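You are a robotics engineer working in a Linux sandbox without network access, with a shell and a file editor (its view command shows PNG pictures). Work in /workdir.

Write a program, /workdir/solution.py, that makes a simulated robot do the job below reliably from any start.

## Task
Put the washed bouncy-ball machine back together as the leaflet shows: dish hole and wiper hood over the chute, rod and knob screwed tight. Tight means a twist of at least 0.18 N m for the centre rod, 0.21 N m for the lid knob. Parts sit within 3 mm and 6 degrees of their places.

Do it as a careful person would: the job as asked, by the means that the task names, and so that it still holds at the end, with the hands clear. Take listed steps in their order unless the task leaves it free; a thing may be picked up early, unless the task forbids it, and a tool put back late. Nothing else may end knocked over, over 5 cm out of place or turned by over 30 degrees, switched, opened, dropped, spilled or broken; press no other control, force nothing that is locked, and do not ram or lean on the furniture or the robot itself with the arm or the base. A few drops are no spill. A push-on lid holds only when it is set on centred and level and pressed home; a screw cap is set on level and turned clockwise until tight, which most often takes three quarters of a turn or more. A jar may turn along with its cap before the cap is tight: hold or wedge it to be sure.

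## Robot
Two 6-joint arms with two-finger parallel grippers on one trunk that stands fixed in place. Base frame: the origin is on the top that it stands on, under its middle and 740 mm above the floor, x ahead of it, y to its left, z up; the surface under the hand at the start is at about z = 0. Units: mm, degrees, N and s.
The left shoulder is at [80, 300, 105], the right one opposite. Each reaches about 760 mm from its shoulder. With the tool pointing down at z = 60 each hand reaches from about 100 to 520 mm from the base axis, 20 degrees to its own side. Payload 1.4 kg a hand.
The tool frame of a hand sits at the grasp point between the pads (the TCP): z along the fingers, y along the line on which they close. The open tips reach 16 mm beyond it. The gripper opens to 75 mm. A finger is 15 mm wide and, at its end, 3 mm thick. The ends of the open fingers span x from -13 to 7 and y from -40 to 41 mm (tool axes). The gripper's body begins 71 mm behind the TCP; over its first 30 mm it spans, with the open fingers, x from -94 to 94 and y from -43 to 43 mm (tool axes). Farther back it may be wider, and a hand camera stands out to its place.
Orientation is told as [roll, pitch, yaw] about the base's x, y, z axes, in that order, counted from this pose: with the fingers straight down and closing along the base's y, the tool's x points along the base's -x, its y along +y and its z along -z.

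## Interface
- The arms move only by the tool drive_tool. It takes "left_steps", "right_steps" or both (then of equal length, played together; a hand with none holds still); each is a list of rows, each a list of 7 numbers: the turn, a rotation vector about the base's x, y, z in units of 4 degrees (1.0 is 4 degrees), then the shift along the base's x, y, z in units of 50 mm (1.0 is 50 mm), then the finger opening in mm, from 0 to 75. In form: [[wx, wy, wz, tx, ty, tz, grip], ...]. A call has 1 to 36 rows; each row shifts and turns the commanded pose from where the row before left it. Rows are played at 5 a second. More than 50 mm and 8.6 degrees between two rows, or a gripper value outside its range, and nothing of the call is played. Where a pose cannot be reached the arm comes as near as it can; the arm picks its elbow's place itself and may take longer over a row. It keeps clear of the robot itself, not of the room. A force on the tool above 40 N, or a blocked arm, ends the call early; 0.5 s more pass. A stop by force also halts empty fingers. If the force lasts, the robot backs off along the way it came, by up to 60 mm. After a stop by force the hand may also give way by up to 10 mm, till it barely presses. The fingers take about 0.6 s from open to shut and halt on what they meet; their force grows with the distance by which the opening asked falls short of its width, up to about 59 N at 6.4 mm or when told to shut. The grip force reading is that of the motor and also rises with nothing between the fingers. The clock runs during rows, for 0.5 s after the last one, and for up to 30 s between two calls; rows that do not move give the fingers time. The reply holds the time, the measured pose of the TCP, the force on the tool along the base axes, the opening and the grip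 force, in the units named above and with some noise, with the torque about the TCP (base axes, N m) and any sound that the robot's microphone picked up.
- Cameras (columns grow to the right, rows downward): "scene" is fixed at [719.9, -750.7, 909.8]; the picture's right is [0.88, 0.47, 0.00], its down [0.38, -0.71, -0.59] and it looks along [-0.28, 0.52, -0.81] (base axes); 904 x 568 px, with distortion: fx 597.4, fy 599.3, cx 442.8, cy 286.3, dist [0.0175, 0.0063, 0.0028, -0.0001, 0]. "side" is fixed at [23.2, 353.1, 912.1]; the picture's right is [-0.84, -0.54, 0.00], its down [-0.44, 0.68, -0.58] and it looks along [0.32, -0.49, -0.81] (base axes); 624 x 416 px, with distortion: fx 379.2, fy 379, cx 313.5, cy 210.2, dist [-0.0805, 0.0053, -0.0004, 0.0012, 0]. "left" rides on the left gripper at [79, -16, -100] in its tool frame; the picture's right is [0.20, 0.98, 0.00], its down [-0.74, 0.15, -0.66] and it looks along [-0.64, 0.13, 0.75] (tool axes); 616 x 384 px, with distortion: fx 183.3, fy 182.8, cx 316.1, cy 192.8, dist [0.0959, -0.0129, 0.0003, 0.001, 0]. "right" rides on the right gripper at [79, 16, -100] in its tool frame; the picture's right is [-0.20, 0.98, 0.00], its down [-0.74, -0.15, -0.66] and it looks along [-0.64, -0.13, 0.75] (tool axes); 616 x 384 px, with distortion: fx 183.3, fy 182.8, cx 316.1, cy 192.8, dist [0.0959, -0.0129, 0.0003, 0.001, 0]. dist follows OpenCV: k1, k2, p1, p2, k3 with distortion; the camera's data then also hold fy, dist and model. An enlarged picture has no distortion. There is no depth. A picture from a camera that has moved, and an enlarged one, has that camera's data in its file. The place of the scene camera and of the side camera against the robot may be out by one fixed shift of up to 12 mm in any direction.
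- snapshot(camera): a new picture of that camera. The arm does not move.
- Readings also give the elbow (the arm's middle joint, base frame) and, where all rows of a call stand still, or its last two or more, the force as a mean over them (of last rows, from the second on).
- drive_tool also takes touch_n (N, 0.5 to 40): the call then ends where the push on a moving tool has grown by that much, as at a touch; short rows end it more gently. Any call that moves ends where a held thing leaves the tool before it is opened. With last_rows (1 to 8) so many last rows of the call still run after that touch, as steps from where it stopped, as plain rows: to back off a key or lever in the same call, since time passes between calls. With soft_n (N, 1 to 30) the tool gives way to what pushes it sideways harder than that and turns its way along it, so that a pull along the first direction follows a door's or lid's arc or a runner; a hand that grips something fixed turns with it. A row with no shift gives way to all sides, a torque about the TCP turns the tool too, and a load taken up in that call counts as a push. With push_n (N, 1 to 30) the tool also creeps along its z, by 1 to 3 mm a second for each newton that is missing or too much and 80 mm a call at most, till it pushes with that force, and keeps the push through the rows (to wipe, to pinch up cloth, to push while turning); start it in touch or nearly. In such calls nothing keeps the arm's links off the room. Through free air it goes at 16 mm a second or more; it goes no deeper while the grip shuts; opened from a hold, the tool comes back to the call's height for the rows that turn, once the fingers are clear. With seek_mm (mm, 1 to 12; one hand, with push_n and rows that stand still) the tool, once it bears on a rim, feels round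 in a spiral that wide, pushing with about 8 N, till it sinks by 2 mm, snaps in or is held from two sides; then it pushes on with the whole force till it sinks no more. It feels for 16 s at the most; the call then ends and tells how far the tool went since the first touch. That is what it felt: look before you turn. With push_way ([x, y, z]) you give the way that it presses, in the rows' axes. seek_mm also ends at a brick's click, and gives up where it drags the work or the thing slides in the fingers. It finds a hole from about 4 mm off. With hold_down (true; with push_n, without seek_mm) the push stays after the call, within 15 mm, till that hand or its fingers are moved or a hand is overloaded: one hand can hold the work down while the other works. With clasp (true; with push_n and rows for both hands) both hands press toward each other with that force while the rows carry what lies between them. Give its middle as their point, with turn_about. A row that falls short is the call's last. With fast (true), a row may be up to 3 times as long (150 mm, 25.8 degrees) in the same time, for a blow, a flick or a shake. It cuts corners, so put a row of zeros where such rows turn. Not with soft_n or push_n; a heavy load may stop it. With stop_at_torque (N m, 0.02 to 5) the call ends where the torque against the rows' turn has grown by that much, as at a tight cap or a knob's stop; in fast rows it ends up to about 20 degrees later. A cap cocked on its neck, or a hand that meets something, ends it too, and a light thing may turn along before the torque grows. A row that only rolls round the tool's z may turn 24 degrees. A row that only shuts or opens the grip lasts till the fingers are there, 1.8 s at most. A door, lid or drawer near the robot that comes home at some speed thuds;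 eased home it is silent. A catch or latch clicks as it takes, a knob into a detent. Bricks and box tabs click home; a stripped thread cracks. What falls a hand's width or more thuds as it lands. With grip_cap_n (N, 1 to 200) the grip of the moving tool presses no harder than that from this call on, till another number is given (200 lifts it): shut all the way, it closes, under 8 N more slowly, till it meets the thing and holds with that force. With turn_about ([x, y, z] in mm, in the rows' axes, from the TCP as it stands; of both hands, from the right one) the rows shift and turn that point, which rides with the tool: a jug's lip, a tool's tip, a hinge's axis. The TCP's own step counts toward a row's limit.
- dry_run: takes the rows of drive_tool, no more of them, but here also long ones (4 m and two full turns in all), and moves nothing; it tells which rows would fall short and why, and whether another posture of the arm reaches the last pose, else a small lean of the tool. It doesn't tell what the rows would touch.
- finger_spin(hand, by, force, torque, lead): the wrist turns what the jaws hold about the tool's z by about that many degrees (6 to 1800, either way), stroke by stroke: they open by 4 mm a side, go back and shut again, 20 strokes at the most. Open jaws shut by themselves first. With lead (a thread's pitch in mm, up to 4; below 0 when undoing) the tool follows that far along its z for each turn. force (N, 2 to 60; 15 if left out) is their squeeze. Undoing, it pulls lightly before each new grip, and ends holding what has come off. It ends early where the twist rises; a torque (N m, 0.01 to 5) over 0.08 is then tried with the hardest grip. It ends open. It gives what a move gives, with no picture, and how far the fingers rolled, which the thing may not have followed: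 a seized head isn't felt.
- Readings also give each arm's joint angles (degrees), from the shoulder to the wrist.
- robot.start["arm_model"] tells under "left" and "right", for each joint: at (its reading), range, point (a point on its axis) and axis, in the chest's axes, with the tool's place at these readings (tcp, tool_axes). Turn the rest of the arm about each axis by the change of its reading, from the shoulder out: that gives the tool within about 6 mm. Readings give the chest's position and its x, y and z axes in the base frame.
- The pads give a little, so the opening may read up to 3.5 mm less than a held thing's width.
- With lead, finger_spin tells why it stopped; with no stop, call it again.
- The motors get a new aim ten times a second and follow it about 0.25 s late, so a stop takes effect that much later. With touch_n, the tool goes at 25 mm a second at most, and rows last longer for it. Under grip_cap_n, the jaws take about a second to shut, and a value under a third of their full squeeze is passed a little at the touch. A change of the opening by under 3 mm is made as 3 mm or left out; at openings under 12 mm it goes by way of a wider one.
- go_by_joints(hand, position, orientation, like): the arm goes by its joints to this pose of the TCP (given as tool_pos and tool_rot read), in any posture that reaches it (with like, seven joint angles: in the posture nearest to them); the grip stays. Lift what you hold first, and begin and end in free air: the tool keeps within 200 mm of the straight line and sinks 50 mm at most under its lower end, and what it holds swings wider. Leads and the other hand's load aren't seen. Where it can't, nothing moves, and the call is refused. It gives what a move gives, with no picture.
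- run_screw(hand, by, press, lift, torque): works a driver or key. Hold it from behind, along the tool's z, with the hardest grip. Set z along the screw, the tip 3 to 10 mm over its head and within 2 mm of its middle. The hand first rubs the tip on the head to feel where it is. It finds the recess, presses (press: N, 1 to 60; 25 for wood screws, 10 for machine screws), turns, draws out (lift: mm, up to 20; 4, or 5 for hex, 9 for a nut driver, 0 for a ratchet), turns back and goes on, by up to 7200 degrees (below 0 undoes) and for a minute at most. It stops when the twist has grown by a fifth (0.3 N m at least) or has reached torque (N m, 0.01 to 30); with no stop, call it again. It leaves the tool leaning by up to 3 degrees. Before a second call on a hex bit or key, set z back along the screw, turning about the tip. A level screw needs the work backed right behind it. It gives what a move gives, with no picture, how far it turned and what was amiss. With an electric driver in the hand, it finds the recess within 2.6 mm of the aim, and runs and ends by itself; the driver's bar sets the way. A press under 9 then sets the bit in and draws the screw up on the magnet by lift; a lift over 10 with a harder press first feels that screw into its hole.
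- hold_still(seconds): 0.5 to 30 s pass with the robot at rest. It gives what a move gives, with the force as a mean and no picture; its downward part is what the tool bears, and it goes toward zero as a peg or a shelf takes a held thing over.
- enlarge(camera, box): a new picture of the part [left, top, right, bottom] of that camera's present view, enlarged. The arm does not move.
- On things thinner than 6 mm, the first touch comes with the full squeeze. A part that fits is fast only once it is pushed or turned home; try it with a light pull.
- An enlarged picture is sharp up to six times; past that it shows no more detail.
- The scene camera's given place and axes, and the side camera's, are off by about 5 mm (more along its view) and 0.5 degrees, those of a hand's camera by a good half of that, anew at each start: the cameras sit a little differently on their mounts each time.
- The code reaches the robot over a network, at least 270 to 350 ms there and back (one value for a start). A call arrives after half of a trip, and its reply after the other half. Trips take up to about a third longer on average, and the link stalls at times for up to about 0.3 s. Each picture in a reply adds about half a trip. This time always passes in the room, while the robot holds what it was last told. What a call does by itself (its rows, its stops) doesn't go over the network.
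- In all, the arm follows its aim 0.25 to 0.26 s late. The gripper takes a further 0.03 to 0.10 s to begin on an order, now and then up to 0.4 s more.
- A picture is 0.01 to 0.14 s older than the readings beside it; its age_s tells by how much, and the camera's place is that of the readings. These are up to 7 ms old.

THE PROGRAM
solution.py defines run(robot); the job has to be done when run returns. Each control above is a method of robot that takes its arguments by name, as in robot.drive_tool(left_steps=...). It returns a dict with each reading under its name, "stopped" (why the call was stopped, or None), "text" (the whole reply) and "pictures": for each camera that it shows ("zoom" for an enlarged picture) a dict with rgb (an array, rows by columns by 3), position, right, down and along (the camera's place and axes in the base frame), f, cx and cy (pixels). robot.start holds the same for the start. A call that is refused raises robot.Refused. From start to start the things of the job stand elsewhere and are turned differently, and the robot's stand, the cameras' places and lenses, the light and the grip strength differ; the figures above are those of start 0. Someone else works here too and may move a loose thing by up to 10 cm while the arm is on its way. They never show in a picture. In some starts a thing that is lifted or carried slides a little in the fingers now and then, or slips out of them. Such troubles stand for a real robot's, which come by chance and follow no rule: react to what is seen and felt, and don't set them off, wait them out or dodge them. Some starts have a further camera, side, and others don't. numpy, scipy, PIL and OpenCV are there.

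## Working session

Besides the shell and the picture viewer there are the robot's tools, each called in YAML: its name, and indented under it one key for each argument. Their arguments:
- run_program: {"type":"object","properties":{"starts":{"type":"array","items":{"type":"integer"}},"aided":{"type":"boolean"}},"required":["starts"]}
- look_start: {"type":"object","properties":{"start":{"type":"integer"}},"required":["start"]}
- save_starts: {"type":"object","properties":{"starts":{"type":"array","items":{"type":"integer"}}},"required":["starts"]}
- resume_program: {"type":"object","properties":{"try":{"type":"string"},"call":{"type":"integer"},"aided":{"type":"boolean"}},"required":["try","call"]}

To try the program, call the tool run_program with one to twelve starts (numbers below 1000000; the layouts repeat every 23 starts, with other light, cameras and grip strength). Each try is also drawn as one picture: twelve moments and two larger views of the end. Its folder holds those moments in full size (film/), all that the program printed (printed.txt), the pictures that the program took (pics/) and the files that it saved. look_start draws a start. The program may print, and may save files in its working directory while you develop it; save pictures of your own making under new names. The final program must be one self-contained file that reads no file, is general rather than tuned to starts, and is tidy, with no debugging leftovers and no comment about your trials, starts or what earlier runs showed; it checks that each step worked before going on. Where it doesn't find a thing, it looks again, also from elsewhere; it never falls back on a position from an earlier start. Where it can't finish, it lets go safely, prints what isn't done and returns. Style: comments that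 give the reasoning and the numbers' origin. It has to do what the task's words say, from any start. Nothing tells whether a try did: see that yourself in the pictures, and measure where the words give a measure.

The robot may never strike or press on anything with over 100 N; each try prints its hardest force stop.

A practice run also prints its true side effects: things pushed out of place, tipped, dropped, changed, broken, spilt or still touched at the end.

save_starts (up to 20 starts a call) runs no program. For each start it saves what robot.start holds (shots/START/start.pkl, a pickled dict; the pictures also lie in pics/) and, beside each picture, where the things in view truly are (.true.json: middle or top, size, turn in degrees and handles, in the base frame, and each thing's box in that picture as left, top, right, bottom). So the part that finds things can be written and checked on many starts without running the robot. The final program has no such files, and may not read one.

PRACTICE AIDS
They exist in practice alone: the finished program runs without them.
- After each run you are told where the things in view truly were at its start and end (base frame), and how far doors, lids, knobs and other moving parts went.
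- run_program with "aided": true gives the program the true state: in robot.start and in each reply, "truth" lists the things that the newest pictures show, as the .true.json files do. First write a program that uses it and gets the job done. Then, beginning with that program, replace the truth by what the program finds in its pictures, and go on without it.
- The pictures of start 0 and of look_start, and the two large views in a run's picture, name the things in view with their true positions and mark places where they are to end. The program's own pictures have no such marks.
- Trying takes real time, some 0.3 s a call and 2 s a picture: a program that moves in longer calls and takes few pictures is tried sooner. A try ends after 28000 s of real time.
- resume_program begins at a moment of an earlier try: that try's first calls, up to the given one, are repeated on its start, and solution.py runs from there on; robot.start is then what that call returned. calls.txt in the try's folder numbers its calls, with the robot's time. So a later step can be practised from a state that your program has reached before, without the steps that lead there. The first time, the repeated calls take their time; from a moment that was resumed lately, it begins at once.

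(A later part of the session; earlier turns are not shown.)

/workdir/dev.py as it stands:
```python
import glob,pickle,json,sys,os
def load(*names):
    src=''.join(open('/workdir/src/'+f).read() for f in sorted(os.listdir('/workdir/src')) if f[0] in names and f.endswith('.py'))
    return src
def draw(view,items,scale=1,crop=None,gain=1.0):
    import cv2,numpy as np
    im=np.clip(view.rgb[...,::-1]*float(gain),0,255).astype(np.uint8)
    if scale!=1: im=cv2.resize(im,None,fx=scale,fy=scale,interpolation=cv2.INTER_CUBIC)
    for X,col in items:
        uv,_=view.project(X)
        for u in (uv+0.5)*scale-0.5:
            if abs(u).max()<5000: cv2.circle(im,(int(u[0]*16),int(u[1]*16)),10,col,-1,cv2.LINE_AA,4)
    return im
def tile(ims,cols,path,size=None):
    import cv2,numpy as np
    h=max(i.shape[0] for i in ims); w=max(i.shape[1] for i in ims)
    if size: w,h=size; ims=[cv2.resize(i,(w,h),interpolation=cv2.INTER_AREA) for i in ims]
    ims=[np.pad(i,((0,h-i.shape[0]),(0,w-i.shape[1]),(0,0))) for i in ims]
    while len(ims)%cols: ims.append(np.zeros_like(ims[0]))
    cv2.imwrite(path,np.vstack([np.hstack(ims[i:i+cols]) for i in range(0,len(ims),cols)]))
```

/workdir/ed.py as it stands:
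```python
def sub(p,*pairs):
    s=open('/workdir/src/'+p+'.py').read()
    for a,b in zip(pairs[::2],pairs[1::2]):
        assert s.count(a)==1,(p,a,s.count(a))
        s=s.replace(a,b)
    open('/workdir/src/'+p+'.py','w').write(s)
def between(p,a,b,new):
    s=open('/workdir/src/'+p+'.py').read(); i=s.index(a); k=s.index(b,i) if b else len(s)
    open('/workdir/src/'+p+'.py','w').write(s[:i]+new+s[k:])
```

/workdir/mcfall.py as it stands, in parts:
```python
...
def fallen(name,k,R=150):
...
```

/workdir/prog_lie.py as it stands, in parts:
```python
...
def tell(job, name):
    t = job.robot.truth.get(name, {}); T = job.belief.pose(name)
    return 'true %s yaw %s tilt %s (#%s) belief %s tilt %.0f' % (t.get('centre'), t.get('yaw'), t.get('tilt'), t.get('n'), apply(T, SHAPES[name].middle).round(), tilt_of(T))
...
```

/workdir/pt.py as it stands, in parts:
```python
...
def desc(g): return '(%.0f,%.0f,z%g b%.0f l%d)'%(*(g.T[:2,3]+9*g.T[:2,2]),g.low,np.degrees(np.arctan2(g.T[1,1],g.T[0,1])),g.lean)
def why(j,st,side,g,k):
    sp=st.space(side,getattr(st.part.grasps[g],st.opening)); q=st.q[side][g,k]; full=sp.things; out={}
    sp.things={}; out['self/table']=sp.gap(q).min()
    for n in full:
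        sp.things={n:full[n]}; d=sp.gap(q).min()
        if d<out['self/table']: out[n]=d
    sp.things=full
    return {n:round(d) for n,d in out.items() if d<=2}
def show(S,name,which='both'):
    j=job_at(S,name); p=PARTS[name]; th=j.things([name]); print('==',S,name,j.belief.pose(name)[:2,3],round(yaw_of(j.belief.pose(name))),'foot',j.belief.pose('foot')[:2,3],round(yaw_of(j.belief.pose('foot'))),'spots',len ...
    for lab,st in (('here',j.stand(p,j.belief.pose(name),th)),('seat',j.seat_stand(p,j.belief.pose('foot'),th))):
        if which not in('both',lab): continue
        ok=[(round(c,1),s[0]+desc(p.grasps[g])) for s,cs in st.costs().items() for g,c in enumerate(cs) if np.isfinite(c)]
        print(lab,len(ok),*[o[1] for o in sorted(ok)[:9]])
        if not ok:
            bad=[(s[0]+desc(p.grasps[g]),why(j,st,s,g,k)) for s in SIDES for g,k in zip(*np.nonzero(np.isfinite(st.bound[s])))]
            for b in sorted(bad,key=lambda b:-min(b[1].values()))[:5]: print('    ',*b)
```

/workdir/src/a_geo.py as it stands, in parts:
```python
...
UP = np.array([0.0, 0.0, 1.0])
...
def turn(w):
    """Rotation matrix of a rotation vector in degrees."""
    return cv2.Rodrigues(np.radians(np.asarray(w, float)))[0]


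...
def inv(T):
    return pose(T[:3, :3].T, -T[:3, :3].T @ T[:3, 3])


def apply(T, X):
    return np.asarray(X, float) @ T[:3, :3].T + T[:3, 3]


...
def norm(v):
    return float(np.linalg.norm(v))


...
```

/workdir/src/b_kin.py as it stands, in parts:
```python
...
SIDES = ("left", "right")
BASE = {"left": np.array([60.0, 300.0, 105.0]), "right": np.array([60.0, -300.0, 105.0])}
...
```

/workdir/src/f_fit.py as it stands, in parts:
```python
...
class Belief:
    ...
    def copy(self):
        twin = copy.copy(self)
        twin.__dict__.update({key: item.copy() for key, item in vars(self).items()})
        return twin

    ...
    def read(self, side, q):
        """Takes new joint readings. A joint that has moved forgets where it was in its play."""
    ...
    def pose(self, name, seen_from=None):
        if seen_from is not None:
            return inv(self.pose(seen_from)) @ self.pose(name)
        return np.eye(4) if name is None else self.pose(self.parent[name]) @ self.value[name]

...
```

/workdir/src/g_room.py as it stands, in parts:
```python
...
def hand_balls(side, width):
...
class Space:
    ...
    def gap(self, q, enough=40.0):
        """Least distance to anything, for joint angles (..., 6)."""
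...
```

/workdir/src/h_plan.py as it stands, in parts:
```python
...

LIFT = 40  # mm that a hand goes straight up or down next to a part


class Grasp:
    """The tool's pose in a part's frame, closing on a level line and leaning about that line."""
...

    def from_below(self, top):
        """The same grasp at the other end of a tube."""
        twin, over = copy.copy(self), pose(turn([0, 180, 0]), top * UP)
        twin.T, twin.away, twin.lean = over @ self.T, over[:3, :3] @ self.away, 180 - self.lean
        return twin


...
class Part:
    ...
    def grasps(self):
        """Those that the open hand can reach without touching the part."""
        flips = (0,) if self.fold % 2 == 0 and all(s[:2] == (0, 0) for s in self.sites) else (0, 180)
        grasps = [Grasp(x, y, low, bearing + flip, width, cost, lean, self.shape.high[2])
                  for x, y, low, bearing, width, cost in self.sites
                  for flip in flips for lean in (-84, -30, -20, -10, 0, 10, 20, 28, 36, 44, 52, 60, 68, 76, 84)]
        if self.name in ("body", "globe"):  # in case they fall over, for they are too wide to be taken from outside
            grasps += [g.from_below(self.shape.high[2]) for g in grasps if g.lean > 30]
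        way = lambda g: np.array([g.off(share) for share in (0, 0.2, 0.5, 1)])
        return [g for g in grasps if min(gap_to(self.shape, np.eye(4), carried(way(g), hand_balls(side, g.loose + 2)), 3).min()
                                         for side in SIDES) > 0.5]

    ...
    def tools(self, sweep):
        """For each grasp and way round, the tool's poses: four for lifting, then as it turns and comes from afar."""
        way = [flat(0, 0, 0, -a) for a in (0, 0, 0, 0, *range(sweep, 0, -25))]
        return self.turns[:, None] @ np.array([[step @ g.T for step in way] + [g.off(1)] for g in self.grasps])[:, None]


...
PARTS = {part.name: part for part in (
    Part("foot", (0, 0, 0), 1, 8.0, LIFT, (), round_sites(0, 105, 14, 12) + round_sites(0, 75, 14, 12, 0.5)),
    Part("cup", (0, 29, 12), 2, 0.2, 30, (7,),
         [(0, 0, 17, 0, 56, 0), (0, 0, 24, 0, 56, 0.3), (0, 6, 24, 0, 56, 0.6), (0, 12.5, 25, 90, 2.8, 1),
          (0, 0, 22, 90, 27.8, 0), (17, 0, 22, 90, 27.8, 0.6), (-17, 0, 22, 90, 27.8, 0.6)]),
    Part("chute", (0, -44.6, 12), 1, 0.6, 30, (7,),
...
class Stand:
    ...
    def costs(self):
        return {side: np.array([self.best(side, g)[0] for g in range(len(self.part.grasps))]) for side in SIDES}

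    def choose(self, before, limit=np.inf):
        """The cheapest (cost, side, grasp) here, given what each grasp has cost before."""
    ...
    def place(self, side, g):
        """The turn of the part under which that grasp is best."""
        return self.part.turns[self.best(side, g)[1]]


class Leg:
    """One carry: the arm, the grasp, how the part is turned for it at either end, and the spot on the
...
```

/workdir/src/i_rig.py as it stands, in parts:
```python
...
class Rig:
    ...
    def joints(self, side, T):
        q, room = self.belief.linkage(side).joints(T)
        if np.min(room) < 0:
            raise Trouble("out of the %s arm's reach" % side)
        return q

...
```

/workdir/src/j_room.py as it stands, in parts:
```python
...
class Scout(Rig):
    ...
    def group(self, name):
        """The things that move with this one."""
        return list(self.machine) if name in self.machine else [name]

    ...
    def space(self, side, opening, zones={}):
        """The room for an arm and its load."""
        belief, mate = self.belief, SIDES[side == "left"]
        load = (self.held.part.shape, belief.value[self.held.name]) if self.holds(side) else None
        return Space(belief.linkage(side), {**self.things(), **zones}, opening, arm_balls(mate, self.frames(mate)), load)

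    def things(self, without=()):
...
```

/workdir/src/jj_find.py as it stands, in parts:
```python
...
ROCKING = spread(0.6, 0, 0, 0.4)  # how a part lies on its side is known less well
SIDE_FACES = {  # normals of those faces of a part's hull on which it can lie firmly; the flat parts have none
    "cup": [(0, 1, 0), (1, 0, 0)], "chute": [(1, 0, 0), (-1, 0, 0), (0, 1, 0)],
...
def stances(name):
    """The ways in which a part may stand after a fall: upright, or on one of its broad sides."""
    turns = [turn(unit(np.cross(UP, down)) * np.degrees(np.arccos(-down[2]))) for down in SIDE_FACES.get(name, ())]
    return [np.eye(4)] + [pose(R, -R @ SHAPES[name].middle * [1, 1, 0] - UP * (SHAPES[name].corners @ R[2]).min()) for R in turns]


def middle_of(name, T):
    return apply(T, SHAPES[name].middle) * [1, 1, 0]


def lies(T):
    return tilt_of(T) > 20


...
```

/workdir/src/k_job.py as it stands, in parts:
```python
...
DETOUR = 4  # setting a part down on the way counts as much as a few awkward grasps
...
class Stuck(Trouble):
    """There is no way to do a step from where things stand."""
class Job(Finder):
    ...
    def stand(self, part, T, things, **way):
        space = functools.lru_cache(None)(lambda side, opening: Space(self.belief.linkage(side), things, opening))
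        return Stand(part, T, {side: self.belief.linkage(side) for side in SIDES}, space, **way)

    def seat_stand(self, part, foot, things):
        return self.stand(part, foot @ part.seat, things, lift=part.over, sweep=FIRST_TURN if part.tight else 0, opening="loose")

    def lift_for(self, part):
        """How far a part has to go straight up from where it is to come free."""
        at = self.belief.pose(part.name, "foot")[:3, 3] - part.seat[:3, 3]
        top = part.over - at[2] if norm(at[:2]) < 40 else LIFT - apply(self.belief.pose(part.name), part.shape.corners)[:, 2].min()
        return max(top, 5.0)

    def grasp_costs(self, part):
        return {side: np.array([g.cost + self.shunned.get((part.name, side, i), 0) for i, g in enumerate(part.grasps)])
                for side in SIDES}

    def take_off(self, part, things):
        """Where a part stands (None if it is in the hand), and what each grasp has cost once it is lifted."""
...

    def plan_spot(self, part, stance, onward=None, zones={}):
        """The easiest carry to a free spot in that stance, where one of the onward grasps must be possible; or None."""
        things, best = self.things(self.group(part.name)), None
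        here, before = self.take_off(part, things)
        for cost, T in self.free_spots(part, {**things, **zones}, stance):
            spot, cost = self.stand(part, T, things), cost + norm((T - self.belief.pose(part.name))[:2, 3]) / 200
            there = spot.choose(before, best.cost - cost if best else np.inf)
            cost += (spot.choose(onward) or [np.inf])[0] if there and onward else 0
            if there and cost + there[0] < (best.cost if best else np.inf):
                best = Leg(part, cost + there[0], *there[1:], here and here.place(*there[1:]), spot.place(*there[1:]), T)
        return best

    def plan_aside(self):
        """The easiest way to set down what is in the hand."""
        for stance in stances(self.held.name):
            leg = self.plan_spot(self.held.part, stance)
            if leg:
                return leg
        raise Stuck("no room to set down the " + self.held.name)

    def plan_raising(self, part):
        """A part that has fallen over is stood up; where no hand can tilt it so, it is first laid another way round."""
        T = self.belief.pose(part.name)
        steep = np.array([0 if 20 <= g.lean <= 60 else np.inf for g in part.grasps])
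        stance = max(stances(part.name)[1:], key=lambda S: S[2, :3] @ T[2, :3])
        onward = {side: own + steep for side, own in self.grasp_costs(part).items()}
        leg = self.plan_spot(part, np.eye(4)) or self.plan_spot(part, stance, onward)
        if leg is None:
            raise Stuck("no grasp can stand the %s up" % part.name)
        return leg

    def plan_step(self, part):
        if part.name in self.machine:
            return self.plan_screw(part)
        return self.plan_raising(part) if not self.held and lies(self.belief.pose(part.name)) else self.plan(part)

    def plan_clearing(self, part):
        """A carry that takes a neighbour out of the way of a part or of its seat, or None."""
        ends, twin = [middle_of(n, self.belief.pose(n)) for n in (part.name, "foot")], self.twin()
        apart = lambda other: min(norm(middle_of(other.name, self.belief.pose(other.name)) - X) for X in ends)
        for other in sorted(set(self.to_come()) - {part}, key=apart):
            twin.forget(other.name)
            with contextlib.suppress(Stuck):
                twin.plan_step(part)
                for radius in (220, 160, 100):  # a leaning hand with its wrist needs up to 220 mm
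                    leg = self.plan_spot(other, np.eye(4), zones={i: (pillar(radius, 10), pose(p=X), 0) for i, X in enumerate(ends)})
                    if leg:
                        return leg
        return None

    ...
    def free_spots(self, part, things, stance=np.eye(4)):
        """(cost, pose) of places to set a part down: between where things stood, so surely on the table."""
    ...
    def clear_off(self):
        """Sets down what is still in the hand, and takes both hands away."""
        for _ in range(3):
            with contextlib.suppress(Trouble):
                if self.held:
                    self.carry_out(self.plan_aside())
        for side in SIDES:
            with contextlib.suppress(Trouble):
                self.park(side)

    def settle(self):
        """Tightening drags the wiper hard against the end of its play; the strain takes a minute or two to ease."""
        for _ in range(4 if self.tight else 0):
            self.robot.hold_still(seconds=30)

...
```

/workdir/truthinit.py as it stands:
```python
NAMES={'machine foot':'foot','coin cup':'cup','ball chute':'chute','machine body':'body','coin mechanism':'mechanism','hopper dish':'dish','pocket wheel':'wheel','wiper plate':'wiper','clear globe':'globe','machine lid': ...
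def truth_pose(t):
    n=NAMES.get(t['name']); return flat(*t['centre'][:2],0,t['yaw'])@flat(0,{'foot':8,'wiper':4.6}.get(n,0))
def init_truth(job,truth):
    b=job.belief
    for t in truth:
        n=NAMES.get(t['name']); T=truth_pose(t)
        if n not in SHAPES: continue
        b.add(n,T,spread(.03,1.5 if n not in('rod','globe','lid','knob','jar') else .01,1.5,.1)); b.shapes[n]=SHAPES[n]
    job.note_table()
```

```bash
cd /workdir; cat src/g_room.py; cat src/b_kin.py | head -100
```

```text
# ---------------------------------------------------------------- keeping clear
# The robot is taken as balls (x, y, z, radius), sized from enlarged pictures of it.

def ball_row(a, b, radius, count):
    return np.c_[np.linspace(a, b, count), np.full(count, float(radius))]


def finger_balls():
    """One finger, its gripping face at y = 0. Rows: z, x of the slanted back edge, thickness."""
    rows = ((14, -6, 3.5), (10.5, -9.5, 4), (7, -13, 4.5), (3, -17, 5), (-2, -22, 6), (-7, -27, 7), (-13, -33, 9),
            (-20, -41, 11), (-29, -51, 15), (-40, -64, 20), (-54, -94, 23))
    return np.vstack([ball_row((7.5 - t / 2, t / 2, z), (back + t / 2, t / 2, z), 0.55 * t,
                               int((7.5 - back - t) / (0.85 * t)) + 2) for z, back, t in rows])


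FINGER = finger_balls()
LINK_BALLS = {
    1: ball_row((0, 0, 0), (0, 0, 264), 43, 9),
    2: np.vstack([ball_row((-10, 0, 10), (-50, 0, 50), 50, 2), ball_row((-60, 0, 90), (-60, 0, 245), 38, 5)]),
    3: np.array([[-35.0, 0, 30, 38], [-65, 0, 74, 44]]),
    4: ball_row((0, 0, -5), (0, 0, 20), 35, 2),
}
CAMERA_Y = {"left": -17.0, "right": 17.0}


@functools.lru_cache(500)
def hand_balls(side, width):
    palm = [ball_row((-80, y, -74), (-2, y, -74), 14, 6) for y in (-30, -10, 10, 30)] + [ball_row((-3, -30, -90), (-3, 30, -90), 14, 4)]
    y = CAMERA_Y[side]
    bulk = np.vstack(palm + [ball_row((-44, 0, -98), (-44, 0, -130), 31, 3), [[-82, 0, -95, 19]],
                             ball_row((-8, 0.3 * y, -120), (70, y, -113), 6.5, 10), [[86, y, -109, 16]]])
    # Only the fingers are known to the millimetre.
    return np.vstack([(FINGER + [0, width / 2, 0, 0]) * [1, s, 1, 1] for s in (1, -1)] + [bulk + [0, 0, 0, 2]])


def cover(shape, gap=14.0):
    """Small balls all over a shape's surface."""
    if not hasattr(shape, "balls"):
        grid = np.stack(np.meshgrid(*[np.linspace(a, b, int((b - a) / 4) + 2)
                                      for a, b in zip(shape.low, shape.high)]), -1).reshape(-1, 3)
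        pts = np.vstack([shape.pts, grid[np.abs(shape.distance(grid)) < 2]])
        pts = pts[np.unique(np.floor(pts / gap), axis=0, return_index=True)[1]]
        shape.balls = np.c_[pts, np.full(len(pts), 3.0)]
    return shape.balls


def carried(T, balls):
    """Balls moved by poses (..., 4, 4)."""
    centres = balls[:, :3] @ np.swapaxes(T[..., :3, :3], -1, -2) + T[..., None, :3, 3]
    return np.concatenate([centres, np.broadcast_to(balls[:, 3:], centres.shape[:-1] + (1,))], -1)


def gap_to(shape, T, balls, enough=40.0):
    """Least distance from each set of balls (..., n, 4) to a shape; exact only below enough."""
    rows = balls.reshape(-1, 4).T
    X = T[:3, :3].T @ (rows[:3] - T[:3, 3:])
    d = np.maximum(X - shape.high[:, None], shape.low[:, None] - X).max(0) - rows[3]
    near = np.flatnonzero(d < enough)
    if len(near):
        d[near] = shape.distance(X[:, near].T) - rows[3, near]
    return d.reshape(balls.shape[:-1]).min(-1)


def gap_between(a, b):
    d = np.sqrt(sum((a[..., :, None, k] - b[..., None, :, k]) ** 2 for k in range(3)))
    return (d - a[..., :, None, 3] - b[..., None, :, 3]).min((-1, -2))


@functools.lru_cache(None)
def wide_hand(side):
    """The hand as the robot's own check against itself takes it, mapped out with dry runs."""
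    return np.array([[80, CAMERA_Y[side], -120, 20], [-53, 0, -97, 78]]
                    + [b for s in (1, -1) for b in ([-3, 41 * s, -11, 16], [-10, 32 * s, -68, 36])], float)


def arm_balls(side, frames):
    return np.concatenate([carried(frames[k], b) for k, b in {**LINK_BALLS, 6: wide_hand(side)}.items()], -2)


@functools.lru_cache(None)
def pillar(radius, top):
    return Shape([Lathe([(0, 0), (radius, 0), (radius, top), (0, top)])])


PILLAR = 48  # mm of radius
# The camera mast stands on the base's origin and leans back; each arm stands on a short pillar and a plate.
FIXTURES = {"mast": (Shape(pillar(PILLAR, 110).solids + [box(-400, 25, -28, 28, 0, 900)]), np.eye(4), 5),
            **{side + " base": (Shape(pillar(PILLAR, 140).solids + [box(-36, 36, -100, 100, 0, 65)]), flat(*BASE[side][:2]), 3)
               for side in SIDES}}
TRUNK = np.vstack([ball_row((-21, 0, 0), (-21, 0, 600), 15, 20)] + [ball_row(b * [1, 1, 0], b + 4 * UP, 57, 4) for b in BASE.values()])


class Space:
    """Where one arm may be, given the things in the room, its grip and what it carries."""

    def __init__(self, linkage, things, width, other=None, load=None):
        """things: {name: (shape, pose, extra distance)}; other: the other arm's balls; load: (shape, pose in hand)."""
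        self.linkage, self.side, self.frames, self.things = linkage, linkage.side, linkage.frames, {**FIXTURES, **things}
        self.hand, self.other, self.load = hand_balls(self.side, width), other, load
        corners = [(apply(T, shape.corners), pad) for shape, T, pad in self.things.values()]
        self.boxes = np.array([(X.min(0) - pad, X.max(0) + pad) for X, pad in corners])
        if load is not None:
            self.hand = np.vstack([self.hand, carried(load[1], cover(load[0]))])

    def gap(self, q, enough=40.0):
        """Least distance to anything, for joint angles (..., 6)."""
        q = np.atleast_2d(q)
        frames = self.frames(q)
        hand = carried(frames[6], self.hand)
        links = {k: carried(frames[k], b) for k, b in LINK_BALLS.items()}
        wrist = np.concatenate([hand, links[3], links[4]], -2)
        whole = np.concatenate([wrist, links[1], links[2]], -2)
        # With the wrist right over the first joint, the arm would whip round.
        d = np.minimum((wrist[..., 2] - wrist[..., 3]).min(-1), ((frames[4] - frames[0])[:, :3, 3] * frames[0][:, :3, 0]).sum(-1) - 45)
        # Only the balls that come near a thing's box at all are measured against it.
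        low, high = (whole[..., :3] - whole[..., 3:]).min(0).T, (whole[..., :3] + whole[..., 3:]).max(0).T
        near = ((low < self.boxes[:, 1, :, None] + enough) & (high > self.boxes[:, 0, :, None] - enough)).all(1)
        for (name, (shape, T, pad)), balls in zip(self.things.items(), near):
            if name == self.side + " base" or name.endswith(" zone"):
                balls[wrist.shape[1]:] = False
            if balls.any():
                d = np.minimum(d, gap_to(shape, T, whole[:, balls], enough + pad) - pad)
        wide = carried(frames[6], wide_hand(self.side))
        d = np.minimum(d, np.minimum(gap_between(wide, links[1]), gap_between(wide, TRUNK)) - 3)
        if self.other is not None:
            outer = np.concatenate([hand[:, 2 * len(FINGER)::2], arm_balls(self.side, frames)], -2)
            d = np.minimum(d, gap_between(outer, self.other) - 5)
        return d

    def free_line(self, a, b, margin):
        """Is the straight way in joint angles free? margin(q) is the distance to be kept at q."""
        sweep = np.abs(b - a) @ [9, 9, 7, 4.5, 3.5, 2.5]  # mm that a degree of each joint moves the hand, at most
        q = np.linspace(a, b, int(sweep / 14) + 2)
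        for part in (q[2::5], q):
            if len(part) and (self.gap(part) < margin(part)).any():
                return False
            if self.load is not None and ((self.frames(part)[6] @ self.load[1])[:, 2, 2] < self.upright).any():
                return False
        return True

    def level_way(self, start, end):
        """Joint angles that carry the load quite level from over one place on the table to over another, or None."""
        a, b = start[:2, 3], end[:2, 3]
        yaw, turn = yaw_of(start), wrap(yaw_of(end) - yaw_of(start))
        for z, turn, straight in itertools.product((LIFT, 70, 100, 130), (turn, turn - np.copysign(360, turn)), (0, 0.4, 0.8)):
            corners = np.array([(*a, LIFT, yaw), (*a, z, yaw), (*a + straight * (b - a), z, yaw),
                                (*b, z, yaw + turn), (*b, LIFT, yaw + turn)])
            way = np.array([flat(*c + t * (d - c)) for c, d in zip(corners, corners[1:]) for t in ease(int(norm(d - c) / 4) + 2)])
            q, room = self.linkage.joints(way @ inv(self.load[1]))
            if room.min() > 2 and np.abs(np.diff(q, axis=0)).max() < 15:
                # Near either end the way may be as tight as that end is.
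                gap = self.gap(q, 10)
                ends = [gap[k] - 1.5 + 0.1 * np.linalg.norm(way[:, :2, 3] - way[k, :2, 3], axis=1) for k in (0, -1)]
                if (gap > np.minimum(6, np.min(ends, 0))).all():
                    return q
        return None

    def route(self, a, b, rng, keep=25.0):
        """Joint angles of the corners of a free way from a to b, or None."""
        ends = np.array([a, b])
        end_gap, end_at = self.gap(ends), self.frames(ends)[6][:, :3, 3]
        if self.load is not None:
            self.upright = min(0.8, (self.frames(ends)[6] @ self.load[1])[:, 2, 2].min() - 0.05)

        def margin(q):
            # Near either end the way may be as tight as that end is.
            far = np.linalg.norm(self.frames(q)[6][:, None, :3, 3] - end_at, axis=-1)
            return np.minimum(keep, (np.minimum(0.8 * end_gap, end_gap - 1) + 0.12 * far).min(-1))

        if self.free_line(a, b, margin):
            return [a, b]
        # Two trees of free lines, grown from the ends toward samples round the straight way, till they meet.
        length = lambda d: np.abs(d) @ [1, 1, 0.8, 0.5, 0.4, 0.25]
        low, high = JOINT_RANGE[self.side]
        trees = [[[a]], [[b]]]
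        for wide in np.repeat([12, 25, 45], 2):
            via = a + rng.uniform(-0.1, 1.1, (150, 1)) * (b - a) + rng.normal(size=(150, 6)) * wide * [0.7, 1, 1, 1, 0.8, 0.8]
            via = np.clip(via, low + [4, 50, 35, 4, 4, 4], high - 4)
            via = via[self.gap(via) > keep + 5]
            for v in sorted(via, key=lambda v: length(v - a) + length(v - b))[:25]:
                ways = []
                for tree in trees:
                    tries = sorted(tree[1:], key=lambda way: length(way[-1] - v))[:1]
                    way = next((way for way in tree[:1] + tries if self.free_line(way[-1], v, margin)), None)
                    if way is not None:
                        tree.append(way + [v])
                        ways.append(way)
                if len(ways) == 2:
                    return ways[0] + [v] + ways[1][::-1]
        return None


# ---------------------------------------------------------------- arm kinematics
# Link sizes as worked out from robot.start["arm_model"]. The six joints are counted in the
# right arm's sense; the left arm reports its 1st, 5th and 6th joint mirrored.

SIDES = ("left", "right")
BASE = {"left": np.array([60.0, 300.0, 105.0]), "right": np.array([60.0, -300.0, 105.0])}
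SHOULDER_OUT, UPPER, FORE, FORE_OFF, WRIST, HAND, TCP_OFF = 20.0, 264.0, 245.0, 60.0, 74.0, 166.3, 44.0
JOINT_RANGE = {"right": np.array([[-148, -88, 2, -88, -88, -118], [173, 118, 175, 88, 88, 118]], float),
               "left": np.array([[-173, -88, 2, -88, -88, -118], [148, 118, 175, 88, 88, 118]], float)}
SOFT = np.repeat([0.72, 5.73], 3)  # degrees per N m, from the joints' lag against the force readings
TOOL_DOWN = np.diag([-1.0, 1.0, -1.0])


def tool_of(side, reading):
    R = Rotation.from_euler("xyz", reading[side + "_tool_rot"], degrees=True).as_matrix()
    return pose(R @ TOOL_DOWN, reading[side + "_tool_pos"])


def chain(side, q):
    """Frames (7, ..., 4, 4) of the six links, each with its origin on its joint, and of the tool."""
    q = np.radians(np.asarray(q, float))
    steps = ((2, BASE[side]), (1, (SHOULDER_OUT, 0, 0)), (1, (0, 0, UPPER)),
             (1, (-FORE_OFF, 0, FORE)), (0, (0, 0, WRIST)), (2, (0, 0, 0)))
    T, frames = np.eye(4), []
    for k, (axis, place) in enumerate(steps):
        i, j = (axis + 1) % 3, (axis + 2) % 3
        step = np.tile(pose(p=place), q.shape[:-1] + (1, 1))
        step[..., i, i] = step[..., j, j] = np.cos(q[..., k])
        step[..., j, i] = np.sin(q[..., k])
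        step[..., i, j] = -step[..., j, i]
        T = T @ step
        frames.append(T)
    return np.array(frames + [T @ pose(p=(TCP_OFF, 0, HAND))])


def jacobian(side, q):
    """The tool's twist for a degree of each joint."""
    frames = chain(side, q)
    axes = frames[np.arange(6), :3, [2, 1, 1, 1, 0, 2]]
    return np.vstack([axes.T, np.radians(np.cross(axes, frames[6, :3, 3] - frames[:6, :3, 3])).T])


def give(side, q, wrench):
    """Degrees by which the soft joints yield to a torque and force (N m, N) at the TCP."""
    return SOFT * (jacobian(side, q).T @ (wrench * np.repeat([1, np.degrees(1e-3)], 3)))


def gravity(side, q):
    """Rough torque (N m) of the arm's weight on each joint; it only shapes the sag that is learnt."""
    frames = chain(side, q)
    axes = frames[np.arange(6), :3, [2, 1, 1, 1, 0, 2]]
    torque = np.zeros(6)
    for link, at, kg in ((1, (0, 0, 132), 1.4), (2, (-50, 0, 130), 1.0), (3, (-30, 0, 50), 0.45),
                         (4, (0, 0, 10), 0.4), (5, (9, 0, 76), 0.7)):
        moment = np.cross(apply(frames[link], at) - frames[:6, :3, 3], -9.81e-3 * kg * UP)
        torque[:link + 1] += (axes * moment).sum(1)[:link + 1]
    return torque


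def solve_joints(side, T, offset=0.0):
    """Joint readings for tool poses (..., 4, 4), elbow up, and the least room to a joint's end."""
    x, z = T[..., :3, 0], T[..., :3, 2]
    w = T[..., :3, 3] - TCP_OFF * x - HAND * z - BASE[side]
    q1 = np.arctan2(w[..., 1], w[..., 0])
    c, s = np.cos(q1), np.sin(q1)
    ahead, across = (lambda v: c * v[..., 0] + s * v[..., 1]), (lambda v: c * v[..., 1] - s * v[..., 0])
    pitch = np.arctan2(ahead(z), z[..., 2]) % (2 * np.pi)
    q5 = -np.arcsin(np.clip(across(z), -1, 1))
    q6 = np.arctan2(across(x), across(T[..., :3, 1]))
    r = ahead(w) - SHOULDER_OUT - WRIST * np.sin(pitch)
    h = w[..., 2] - WRIST * np.cos(pitch)
    fore = np.hypot(FORE, FORE_OFF)
    cos_bend = (r * r + h * h - UPPER ** 2 - fore ** 2) / (2 * UPPER * fore)
    bend = np.arccos(np.clip(cos_bend, -1, 1))
    q2 = np.arctan2(r, h) - np.arctan2(fore * np.sin(bend), UPPER + fore * np.cos(bend))
    q3 = bend + np.arctan2(FORE_OFF, FORE)
    q = np.degrees(np.stack([q1, q2, q3, pitch - q2 - q3, q5, q6], -1)) - offset
    low, high = JOINT_RANGE[side]
    room = np.minimum(q - low, high - q).min(-1)
    # A nearly straight elbow counts as a joint's end as well.
    room = np.minimum(room, np.degrees(bend) - 18)
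    return q, np.where(np.abs(cos_bend) < 1, room, -90.0)


class Linkage:
    """An arm as it truly stands: its base displaced, and each joint off its reading by an offset."""

    def __init__(self, side, base=np.eye(4), offset=0.0):
        self.side, self.base, self.offset = side, base, offset

    def frames(self, q):
        return self.base @ chain(self.side, q + self.offset)

    def joints(self, T):
        return solve_joints(self.side, inv(self.base) @ T, self.offset)
```

```bash
cd /workdir; python3 - <<'EOF'
s=open('pt.py').read()
a=s.index('def why'); b=s.index('def show')
s=s[:a]+'''def why(j,st,side,g,k):
    sp=st.space(side,getattr(st.part.grasps[g],st.opening)); q=st.q[side][g,k]; full,boxes=sp.things,sp.boxes; out={}
    sp.things={}; out['self/table']=sp.gap(q).min()
    for i,n in enumerate(full):
        sp.things={n:full[n]}; sp.boxes=boxes[i:i+1]; d=sp.gap(q).min()
        if d<out['self/table']: out[n]=d
    sp.things,sp.boxes=full,boxes
    return {n:round(d) for n,d in out.items() if d<=2}
'''+s[b:]
open('pt.py','w').write(s)
EOF
cat > /tmp/t.py <<'EOF'
exec(open('mcfall.py').read())
def dbg(name,k):
    j,S,i,T=fallen(name,k); p=PARTS[name]; th=j.things([name])
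    st=j.stand(p,T,th,lift=j.lift_for(p))
    print('==',name,k,'S',S,'st',i,middle_of(name,T)[:2],T[:3,2],'foot',j.belief.pose('foot')[:2,3])
    ok=[(round(c,1),s[0]+desc(p.grasps[g])) for s,cs in st.costs().items() for g,c in enumerate(cs) if np.isfinite(c)]
    print(' here',len(ok),*[o[1]+'/%.1f'%o[0] for o in sorted(ok)[:9]])
    if len(ok)<2:
        bad=[(s[0]+desc(p.grasps[g]),why(j,st,s,g,k)) for s in SIDES for g,k in zip(*np.nonzero(np.isfinite(st.bound[s])))]
        for b in sorted(bad,key=lambda b:-min(b[1].values(),default=9))[:3]: print('    ',*b)
for k in (1,3,4,6,7,9,11,12): dbg('mechanism',k)
for k in (6,7): dbg('knob',k)
dbg('wiper',0)
EOF
timeout 500 python3 - < /tmp/t.py
```

```text
== mechanism 1 S 13 st 0 [248.5 281.3] [-0.1  1.   0. ] foot [252. 444.]
 here 0
     l(0,1,z24 b0 l-84) {'body': -3}
     l(0,1,z24 b180 l84) {'foot': 1, 'body': -13}
     l(0,1,z24 b180 l68) {'foot': -14, 'cup': -4, 'body': -19}
== mechanism 3 S 0 st 2 [370.9  -5.1] [-0.6  0.6 -0.5] foot [ 300. -156.]
 here 1 l(0,1,z24 b180 l-84)/0.0
     l(0,1,z24 b180 l-84) {}
== mechanism 4 S 8 st 0 [516.6  83.1] [ 1. -0.  0.] foot [ 292.2 -158.1]
 here 0
== mechanism 6 S 5 st 0 [ 334.  -236.7] [0.1 1.  0. ] foot [298.1 -91. ]
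 here 0
     r(0,1,z24 b0 l-84) {'body': -3}
     r(0,1,z24 b180 l76) {'foot': -18, 'cup': -1, 'body': -18}
     r(0,1,z24 b180 l84) {'foot': -11, 'body': -18}
== mechanism 7 S 12 st 0 [81.8 62.5] [-0.8 -0.6  0. ] foot [312. -96.]
 here 0
     r(0,1,z24 b0 l-84) {'self/table': -22, 'mast': -45}
     l(0,1,z24 b180 l84) {'self/table': -75}
     r(0,1,z24 b0 l-30) {'self/table': -75}
== mechanism 9 S 22 st 2 [513.4  66. ] [-0.2  0.8 -0.5] foot [310.  193.4]
 here 1 l(0,1,z24 b180 l-84)/0.0
     l(0,1,z24 b180 l-84) {}
     l(0,1,z24 b180 l-30) {'self/table': -90}
== mechanism 11 S 13 st 0 [265.3 326.1] [-0.8  0.6  0. ] foot [252. 444.]
 here 0
     l(0,1,z24 b0 l-84) {'body': -13}
     l(0,1,z24 b180 l44) {'self/table': -10, 'foot': -15, 'cup': -13, 'body': -17}
     l(0,1,z24 b180 l76) {'foot': -11, 'cup': -6, 'body': -18}
== mechanism 12 S 5 st 0 [ 502.6 -127. ] [-0.3  1.   0. ] foot [298.1 -91. ]
 here 0
     l(0,1,z24 b0 l-30) {'self/table': -15}
     l(0,1,z45.5 b90 l-30) {'self/table': -27}
     l(0,1,z45.5 b90 l-20) {'self/table': -27}
== knob 6 S 22 st 0 [494.1 229.1] [ 0.9 -0.5  0. ] foot [310.  193.4]
 here 0
     r(0,0,z7 b0 l-84) {'self/table': -9}
     r(0,0,z7 b0 l-84) {'self/table': -12}
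     r(0,0,z7 b0 l84) {'self/table': -12}
== knob 7 S 22 st 0 [407.  250.1] [-0.8 -0.6  0. ] foot [310.  193.4]
 here 0
     l(0,0,z7 b0 l-84) {'self/table': -16}
     l(0,0,z7 b0 l-84) {'self/table': -12, 'body': -14, 'dish': -17}
     l(0,0,z7 b0 l-84) {'self/table': 2, 'body': -14, 'dish': -18, 'wheel': -8, 'globe': -14}
== wiper 0 S 18 st 1 [ 376.8 -354.5] [-0.8  0.6 -0.1] foot [ 305. -220.]
 here 0
     r(0,-32,z4 b0 l-84) {'self/table': -20}
     l(0,0,z15.5 b90 l-30) {'self/table': -32, 'dish': -35, 'wheel': -41}
     r(0,0,z15.5 b90 l-30) {'self/table': -40, 'wheel': -41}
```

```bash
cd /workdir; cat > /tmp/t.py <<'EOF'
exec(open('ed.py').read())
s=open('src/jj_find.py').read()
a=s.index('SIDE_FACES = {'); b=s.index('\n\n@functools.lru_cache(None)\ndef core'); faces=s[a:b]; s=s[:a]+s[b:]
a=s.index('@functools.lru_cache(None)\ndef stances'); b=s.index('def middle_of'); st=s[a:b]; s=s[:a]+s[b:]
open('src/jj_find.py','w').write(s)
sub('h_plan','''LIFT = 40  # mm that a hand goes straight up or down next to a part

''','''LIFT = 40  # mm that a hand goes straight up or down next to a part
'''+faces+'''PINCHES = {  # more holds on a part that lies: the point between the pads, the part's axis along which they close, the width
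    "cup": [((0, 0, 20), 0, 56), ((0, 0, 20), 1, 27.8)], "chute": [((0, 0, 14), 0, 38), ((0, 0, 9), 1, 64)],
    "mechanism": [((0, 1.45, 27), 0, 62), ((0, 1.45, 27), 2, 53.9)], "wiper": [((0, 0, 17), 2, 12)],
    "rod": [((0, 0, 32), 1, 8)], "knob": [((0, 0, 11), 1, 31.4), ((0, 0, 9.6), 2, 19.2)],
}


'''+st[:-1],
'''    def from_below(self, top):
        """The same grasp at the other end of a tube."""
        twin, over = copy.copy(self), pose(turn([0, 180, 0]), top * UP)
        twin.T, twin.away, twin.lean = over @ self.T, over[:3, :3] @ self.away, 180 - self.lean
        return twin
''','''    def moved(self, T):
        twin = copy.copy(self)
        twin.T, twin.away = T @ self.T, T[:3, :3] @ self.away
        return twin
''',
'''        if self.name in ("body", "globe"):  # in case they fall over, for they are too wide to be taken from outside
            grasps += [g.from_below(self.shape.high[2]) for g in grasps if g.lean > 30]
''','''        if self.name in ("body", "globe"):  # when they lie, they can only be taken by the wall, at either end
            grasps += [g.moved(pose(turn([0, 180, 0]), self.shape.high[2] * UP)) for g in grasps if g.lean > 30]
        for stance, (X, axis, width) in itertools.product(stances(self.name)[1:], PINCHES.get(self.name, ())):
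            along = stance[:3, axis]
            if abs(along[2]) < 0.2:
                level = pose(turn(np.cross(UP, along) * np.degrees(along[2]))) @ stance
                (x, y, z), bearing = apply(level, X), np.degrees(np.arctan2(along[1], along[0]))
                grasps += [Grasp(x, y, z - 6, bearing + flip, width, 3, lean, z).moved(inv(level))
                           for flip in (0, 180) for lean in (-20, 0, 20, 36, 52)]
''')
between('k_job','    def plan_spot(','    def plan_aside','''    def plan_spot(self, part, stance, zones={}):
        """The easiest carry to a free spot in that stance, or None."""
        things, best = self.things(self.group(part.name)), None
        here, before = self.take_off(part, things)
        for cost, T in self.free_spots(part, {**things, **zones}, stance):
            spot, cost = self.stand(part, T, things), cost + norm((T - self.belief.pose(part.name))[:2, 3]) / 200
            there = spot.choose(before, best.cost - cost if best else np.inf)
            if there:
                best = Leg(part, cost + there[0], *there[1:], here and here.place(*there[1:]), spot.place(*there[1:]), T)
        return best

''')
between('k_job','    def plan_raising(','    def plan_step','''    def plan_raising(self, part):
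        """The next carry of a part that has fallen over. Where no hand can tilt it upright at once, it is first
        laid down in other ways: the cheapest chain of up to four carries is worked out from its end."""
        things, table = self.things([part.name]), lambda costs: np.array([costs[side] for side in SIDES])
        here, before = self.take_off(part, things)
        if np.isfinite(table(before)).any():
            # An arm can lean its hand most freely some 350 mm from its base.
            handy = lambda spot: spot[0] + min(abs(norm((spot[1][:3, 3] - X)[:2]) - 350) for X in BASE.values()) / 100
            ends = [(0, self.seat_stand(part, self.belief.pose("foot"), things))]
            for stance in stances(part.name):
                ends += [(cost, self.stand(part, T, things)) for cost, T in sorted(self.free_spots(part, things, stance), key=handy)[:60]]
            costs = np.array([cost + table(end.costs()) for cost, end in ends])
            rest = np.array([0] + [np.inf if lies(end.T) else DETOUR for _, end in ends[1:]])[:, None, None]
            for _ in range(3):
                onward = (costs + rest).min(0) + table(self.grasp_costs(part))
                rest = np.minimum(rest, (costs + onward).min((1, 2), keepdims=True) + DETOUR)
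            total = table(before) + costs + rest
            i, arm, g = np.unravel_index(total.argmin(), total.shape)
            if np.isfinite(total.min()):
                side, end = SIDES[arm], ends[i][1]
                return Leg(part, total.min(), side, g, here.place(side, g), end.place(side, g), end.T if i else None)
        raise Stuck("no grasp can stand the %s up" % part.name)

''')
sub('k_job','leg = self.plan_spot(other, np.eye(4), zones={','leg = self.plan_spot(other, np.eye(4), {')
EOF
python3 - < /tmp/t.py; sed -n 1,32p src/h_plan.py; sed -n 20,36p src/jj_find.py
(P=knob,wiper,cup,rod K='range(10)' timeout 400 python3 - < mcfall.py > /tmp/f1.txt 2>&1 &) ; V=1 P=mechanism,chute K='range(10)' timeout 400 python3 - < mcfall.py > /tmp/f2.txt 2>&1; cat /tmp/f1.txt /tmp/f2.txt
```

```text
# ---------------------------------------------------------------- grasps

LIFT = 40  # mm that a hand goes straight up or down next to a part
SIDE_FACES = {  # normals of those faces of a part's hull on which it can lie firmly; the flat parts have none
    "cup": [(0, 1, 0), (1, 0, 0)], "chute": [(1, 0, 0), (-1, 0, 0), (0, 1, 0)],
    "body": [(1, 0, 0), (-1, 0, 0), (0, 1, 0), (0, -1, 0)], "mechanism": [(0, 1, 0), (0, -0.85, -0.52), (0, -0.85, 0.52)],
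    "wiper": [(0.97, 0.23, 0.13), (-0.97, 0.23, 0.13)], "rod": [(1, 0, 0.08)], "globe": [(1, 0, 0)], "knob": [(1, 0, 0)],
}
PINCHES = {  # more holds on a part that lies: the point between the pads, the part's axis along which they close, the width
    "cup": [((0, 0, 20), 0, 56), ((0, 0, 20), 1, 27.8)], "chute": [((0, 0, 14), 0, 38), ((0, 0, 9), 1, 64)],
    "mechanism": [((0, 1.45, 27), 0, 62), ((0, 1.45, 27), 2, 53.9)], "wiper": [((0, 0, 17), 2, 12)],
    "rod": [((0, 0, 32), 1, 8)], "knob": [((0, 0, 11), 1, 31.4), ((0, 0, 9.6), 2, 19.2)],
}


@functools.lru_cache(None)
def stances(name):
    """The ways in which a part may stand after a fall: upright, or on one of its broad sides."""
    turns = [turn(unit(np.cross(UP, down)) * np.degrees(np.arccos(-down[2]))) for down in SIDE_FACES.get(name, ())]
    return [np.eye(4)] + [pose(R, -R @ SHAPES[name].middle * [1, 1, 0] - UP * (SHAPES[name].corners @ R[2]).min()) for R in turns]


class Grasp:
    """The tool's pose in a part's frame, closing on a level line and leaning about that line."""

    def __init__(self, x, y, low, bearing, width, cost, lean, top):
        R = turn(UP * (bearing - 90)) @ turn([0, -lean, 0]) @ TOOL_DOWN
        tip = min(R[2] @ (7, 0, 16), R[2] @ (-3, 0, 16))
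        self.T = pose(R, (x - 9 * R[0, 2], y - 9 * R[1, 2], low - tip))
        self.low, self.width, self.lean, self.cost = low, width, lean, cost + abs(lean - 5) / 30
    "mechanism": STEEL, "chute": STEEL, "rod": STEEL,
}
FOUND = 0.5  # share of edges that a thing must show when nothing else says that it is there
LOOKS = ((-65, 40), (-25, -60), (-55, 80), (0, 80), (30, -80), (55, 40))  # first and last joint: they cover the table
UNSURE = spread(0.03, 30, 100, 0.1)  # upright on the table, but anywhere
ROCKING = spread(0.6, 0, 0, 0.4)  # how a part lies on its side is known less well


@functools.lru_cache(None)
def core(name):
    """Points inside the coloured part of a thing; of the jar that is the lid alone."""
    shape = SHAPES[name]
    X = np.random.default_rng(0).uniform(shape.low, shape.high, (12000, 3))
    return X[(shape.distance(X) < 0) & (X[:, 2] > (110 if name == "jar" else 0))][:50]


def middle_of(name, T):
  mech 0 S10 st1 [ 325 -248] z-axis [-0.7  0.5  0.5]  me:r20/2 10s
  mech 1 S13 st0 [248 281] z-axis [-0.1  1.   0. ]  me:l0/16 me:l52/9 me:l28/1 17s
  mech 2 S19 st1 [196  42] z-axis [-0.5  0.7  0.5]  me:l-10/7 me:r20/2 13s
  mech 3 S0 st2 [371  -5] z-axis [-0.6  0.6 -0.5]  me:l-20/8 me:r20/0 24s
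  mech 4 S8 st0 [517  83] z-axis [ 1. -0.  0.]  me:l36/17 me:r52/9 me:r28/1 23s
  mech 5 S16 st1 [621 -45] z-axis [-0.8 -0.1  0.5]  me:r-20/5 me:r52/2 13s
  mech 6 S5 st0 [ 334 -237] z-axis [0.1 1.  0. ]  me:r0/16 me:r52/9 me:l10/5 me:r28/1 28s
  mech 7 S12 st0 [82 62] z-axis [-0.8 -0.6  0. ]  me:l-20/18 me:l52/9 me:l36/1 23s
```

```bash
cd /workdir; pkill -f "python3 -$"; cat > /tmp/t.py <<'EOF'
exec(open('ed.py').read())
sub('h_plan','''        for side in SIDES:
            self.q[side], room = linkages[side].joints(tools)
            room = room.min(-1)
            self.bound[side] = np.where(room > 4, np.maximum(0, 14 - room) / 4, np.inf)
''','''        for side in SIDES:
            self.q[side], room = linkages[side].joints(tools)
            # Most grasps fail on the table alone, which is quick to tell.
            hands = np.array([hand_balls(side, getattr(g, opening))[::3] for g in part.grasps])[:, None]
            over_table = ((hands[..., :3] * tools[:, :, :1, 2, :3]).sum(-1) - hands[..., 3]).min(-1) + tools[:, :, 0, 2, 3]
            room = room.min(-1)
            self.bound[side] = np.where((room > 4) & (over_table > 1), np.maximum(0, 14 - room) / 4, np.inf)
''')
EOF
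python3 - < /tmp/t.py
(V=1 P=knob,rod K='range(4,10)' timeout 240 python3 - < mcfall.py > /tmp/f1.txt 2>&1 &) ; V=1 P=wiper,chute,cup K='range(4)' timeout 240 python3 - < mcfall.py > /tmp/f2.txt 2>&1; cat /tmp/f1.txt /tmp/f2.txt; nproc; uptime
```

```text
  knob 4 S19 st0 [521 -46] z-axis [-0. -1.  0.]  kn:r-20/6 7s
  knob 5 S7 st0 [515  50] z-axis [-0.8  0.6  0. ]  kn:r-20/8 7s
  knob 6 S22 st0 [494 229] z-axis [ 0.9 -0.5  0. ]  kn:l0/10 kn:l60/2 16s
  knob 7 S22 st0 [407 250] z-axis [-0.8 -0.6  0. ]  kn:l52/14 kn:l68/2 18s
  knob 8 S7 st0 [473 -34] z-axis [-0.9 -0.5  0. ]  kn:l60/2 8s
  knob 9 S20 st0 [ 390 -102] z-axis [ 0.9 -0.5  0. ]  kn:r84/4 8s
knob 6 / 6
  wipe 0 S18 st1 [ 377 -355] z-axis [-0.8  0.6 -0.1]  STUCK no grasp can stand the wiper u 0s
  wipe 1 S17 st1 [411 -68] z-axis [-0.4 -0.9 -0.1]  STUCK no grasp can stand the wiper u 0s
  wipe 2 S15 st0 [ 436 -235] z-axis [-0.4  0.9 -0.1]  STUCK no grasp can stand the wiper u 0s
  wipe 3 S12 st0 [ 380 -332] z-axis [ 0.9  0.4 -0.1]  STUCK no grasp can stand the wiper u 19s
wiper 0 / 4
  chut 0 S22 st0 [448 268] z-axis [-0.1  1.   0. ]  ch:l0/17 ch:l52/10 ch:l28/7 ch:l36/1 11s
  chut 1 S14 st1 [617  81] z-axis [-0.3 -1.   0. ]  STUCK no grasp can stand the chute u 0s
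  chut 2 S11 st2 [245 -70] z-axis [ 0.9 -0.4  0. ]  ch:r84/9 ch:r-30/2 11s
  chut 3 S19 st1 [209  12] z-axis [-0.4 -0.9  0. ]  ch:r0/25 ch:l0/17 ch:l52/10 ch:l10/6 ch:r36/1 20s
chute 3 / 4
2
 18:23:26 up 15:37,  0 users,  load average: 2.37, 2.10, 1.71
```

```bash
cd /workdir; cat > /tmp/t.py <<'EOF'
exec(open('pt.py').read())
for n,p in PARTS.items():
    t=time.process_time(); gs=p.grasps
    print(n,len(gs),'pinches',[ (g.width,g.lean) for g in gs if g.cost>=3 and n in PINCHES][:40] if n in('wiper','rod') else sum(g.cost>=3 for g in gs),'%.1fs'%(time.process_time()-t))
p=PARTS['wiper']
print([desc(g) for g in p.grasps if abs(g.T[1,1])>.9])
for S in stances('wiper'): print(S[:3].round(2))
EOF
timeout 200 python3 - < /tmp/t.py; awk 'length>130' src/*.py | wc -l; awk 'length>125' src/*.py | wc -l
```

```text
foot 556 pinches 20 0.7s
cup 218 pinches 34 0.0s
chute 154 pinches 44 0.0s
body 182 pinches 32 0.1s
mechanism 120 pinches 60 0.0s
dish 210 pinches 0 0.2s
wheel 336 pinches 0 0.1s
wiper 120 pinches [(26, 84), (26, -84), (26, 84), (26, 52), (26, 60), (26, 68), (26, 76), (26, 84), (26, 52), (26, 60), (26, 68), (26, 76), (26, 84), (44, -84), (44, 52), (44, 60), (44, 68), (44, 76), (44, 52), (44, 60), (44, 68), (44, 76), (44, 84), (12, 36), (12, 52), (12, -20), (12, 0), (12, -20), (12, 0), (12, 36), (12, 52)] 0.1s
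rod 54 pinches [(8, 84), (8, -84), (8, 68), (8, 76), (8, 84), (8, -84), (8, 52), (8, 60), (8, 68), (8, 76), (8, 84), (8, -20), (8, 0), (8, 20), (8, 36), (8, 20), (8, 36), (8, 52)] 0.0s
globe 78 pinches 40 0.0s
lid 14 pinches 0 0.0s
knob 35 pinches 20 0.0s
['(0,0,z15.5 b90 l-30)', '(0,0,z15.5 b90 l-20)', '(0,0,z15.5 b90 l-10)', '(0,0,z15.5 b90 l0)', '(0,0,z15.5 b90 l10)', '(0,0,z15.5 b90 l20)', '(0,0,z15.5 b90 l28)', '(0,0,z15.5 b90 l36)', '(0,0,z15.5 b90 l44)', '(0,0,z15.5 b90 l52)', '(0,0,z15.5 b90 l60)', '(0,0,z15.5 b90 l68)', '(0,0,z15.5 b90 l76)', '(0,0,z15.5 b90 l84)', '(0,0,z15.5 b-90 l-30)', '(0,0,z15.5 b-90 l-20)', '(0,0,z15.5 b-90 l-10)', '(0,0,z15.5 b-90 l0)', '(0,0,z15.5 b-90 l10)', '(0,0,z15.5 b-90 l20)', '(0,0,z15.5 b-90 l28)', '(0,0,z15.5 b-90 l36)', '(0,0,z15.5 b-90 l44)', '(0,0,z15.5 b-90 l52)', '(0,0,z15.5 b-90 l60)', '(0,0,z15.5 b-90 l68)', '(0,0,z15.5 b-90 l76)', '(0,0,z15.5 b-90 l84)']
[[1. 0. 0. 0.]
 [0. 1. 0. 0.]
 [0. 0. 1. 0.]]
[[ -0.1  -0.2   1.  -12.3]
 [ -0.2   0.9   0.2   1.7]
 [ -1.   -0.2  -0.1  18.6]]
[[-0.1  0.2 -1.  12.3]
 [ 0.2  0.9  0.2  1.7]
 [ 1.  -0.2 -0.1 18.6]]
6
28
```

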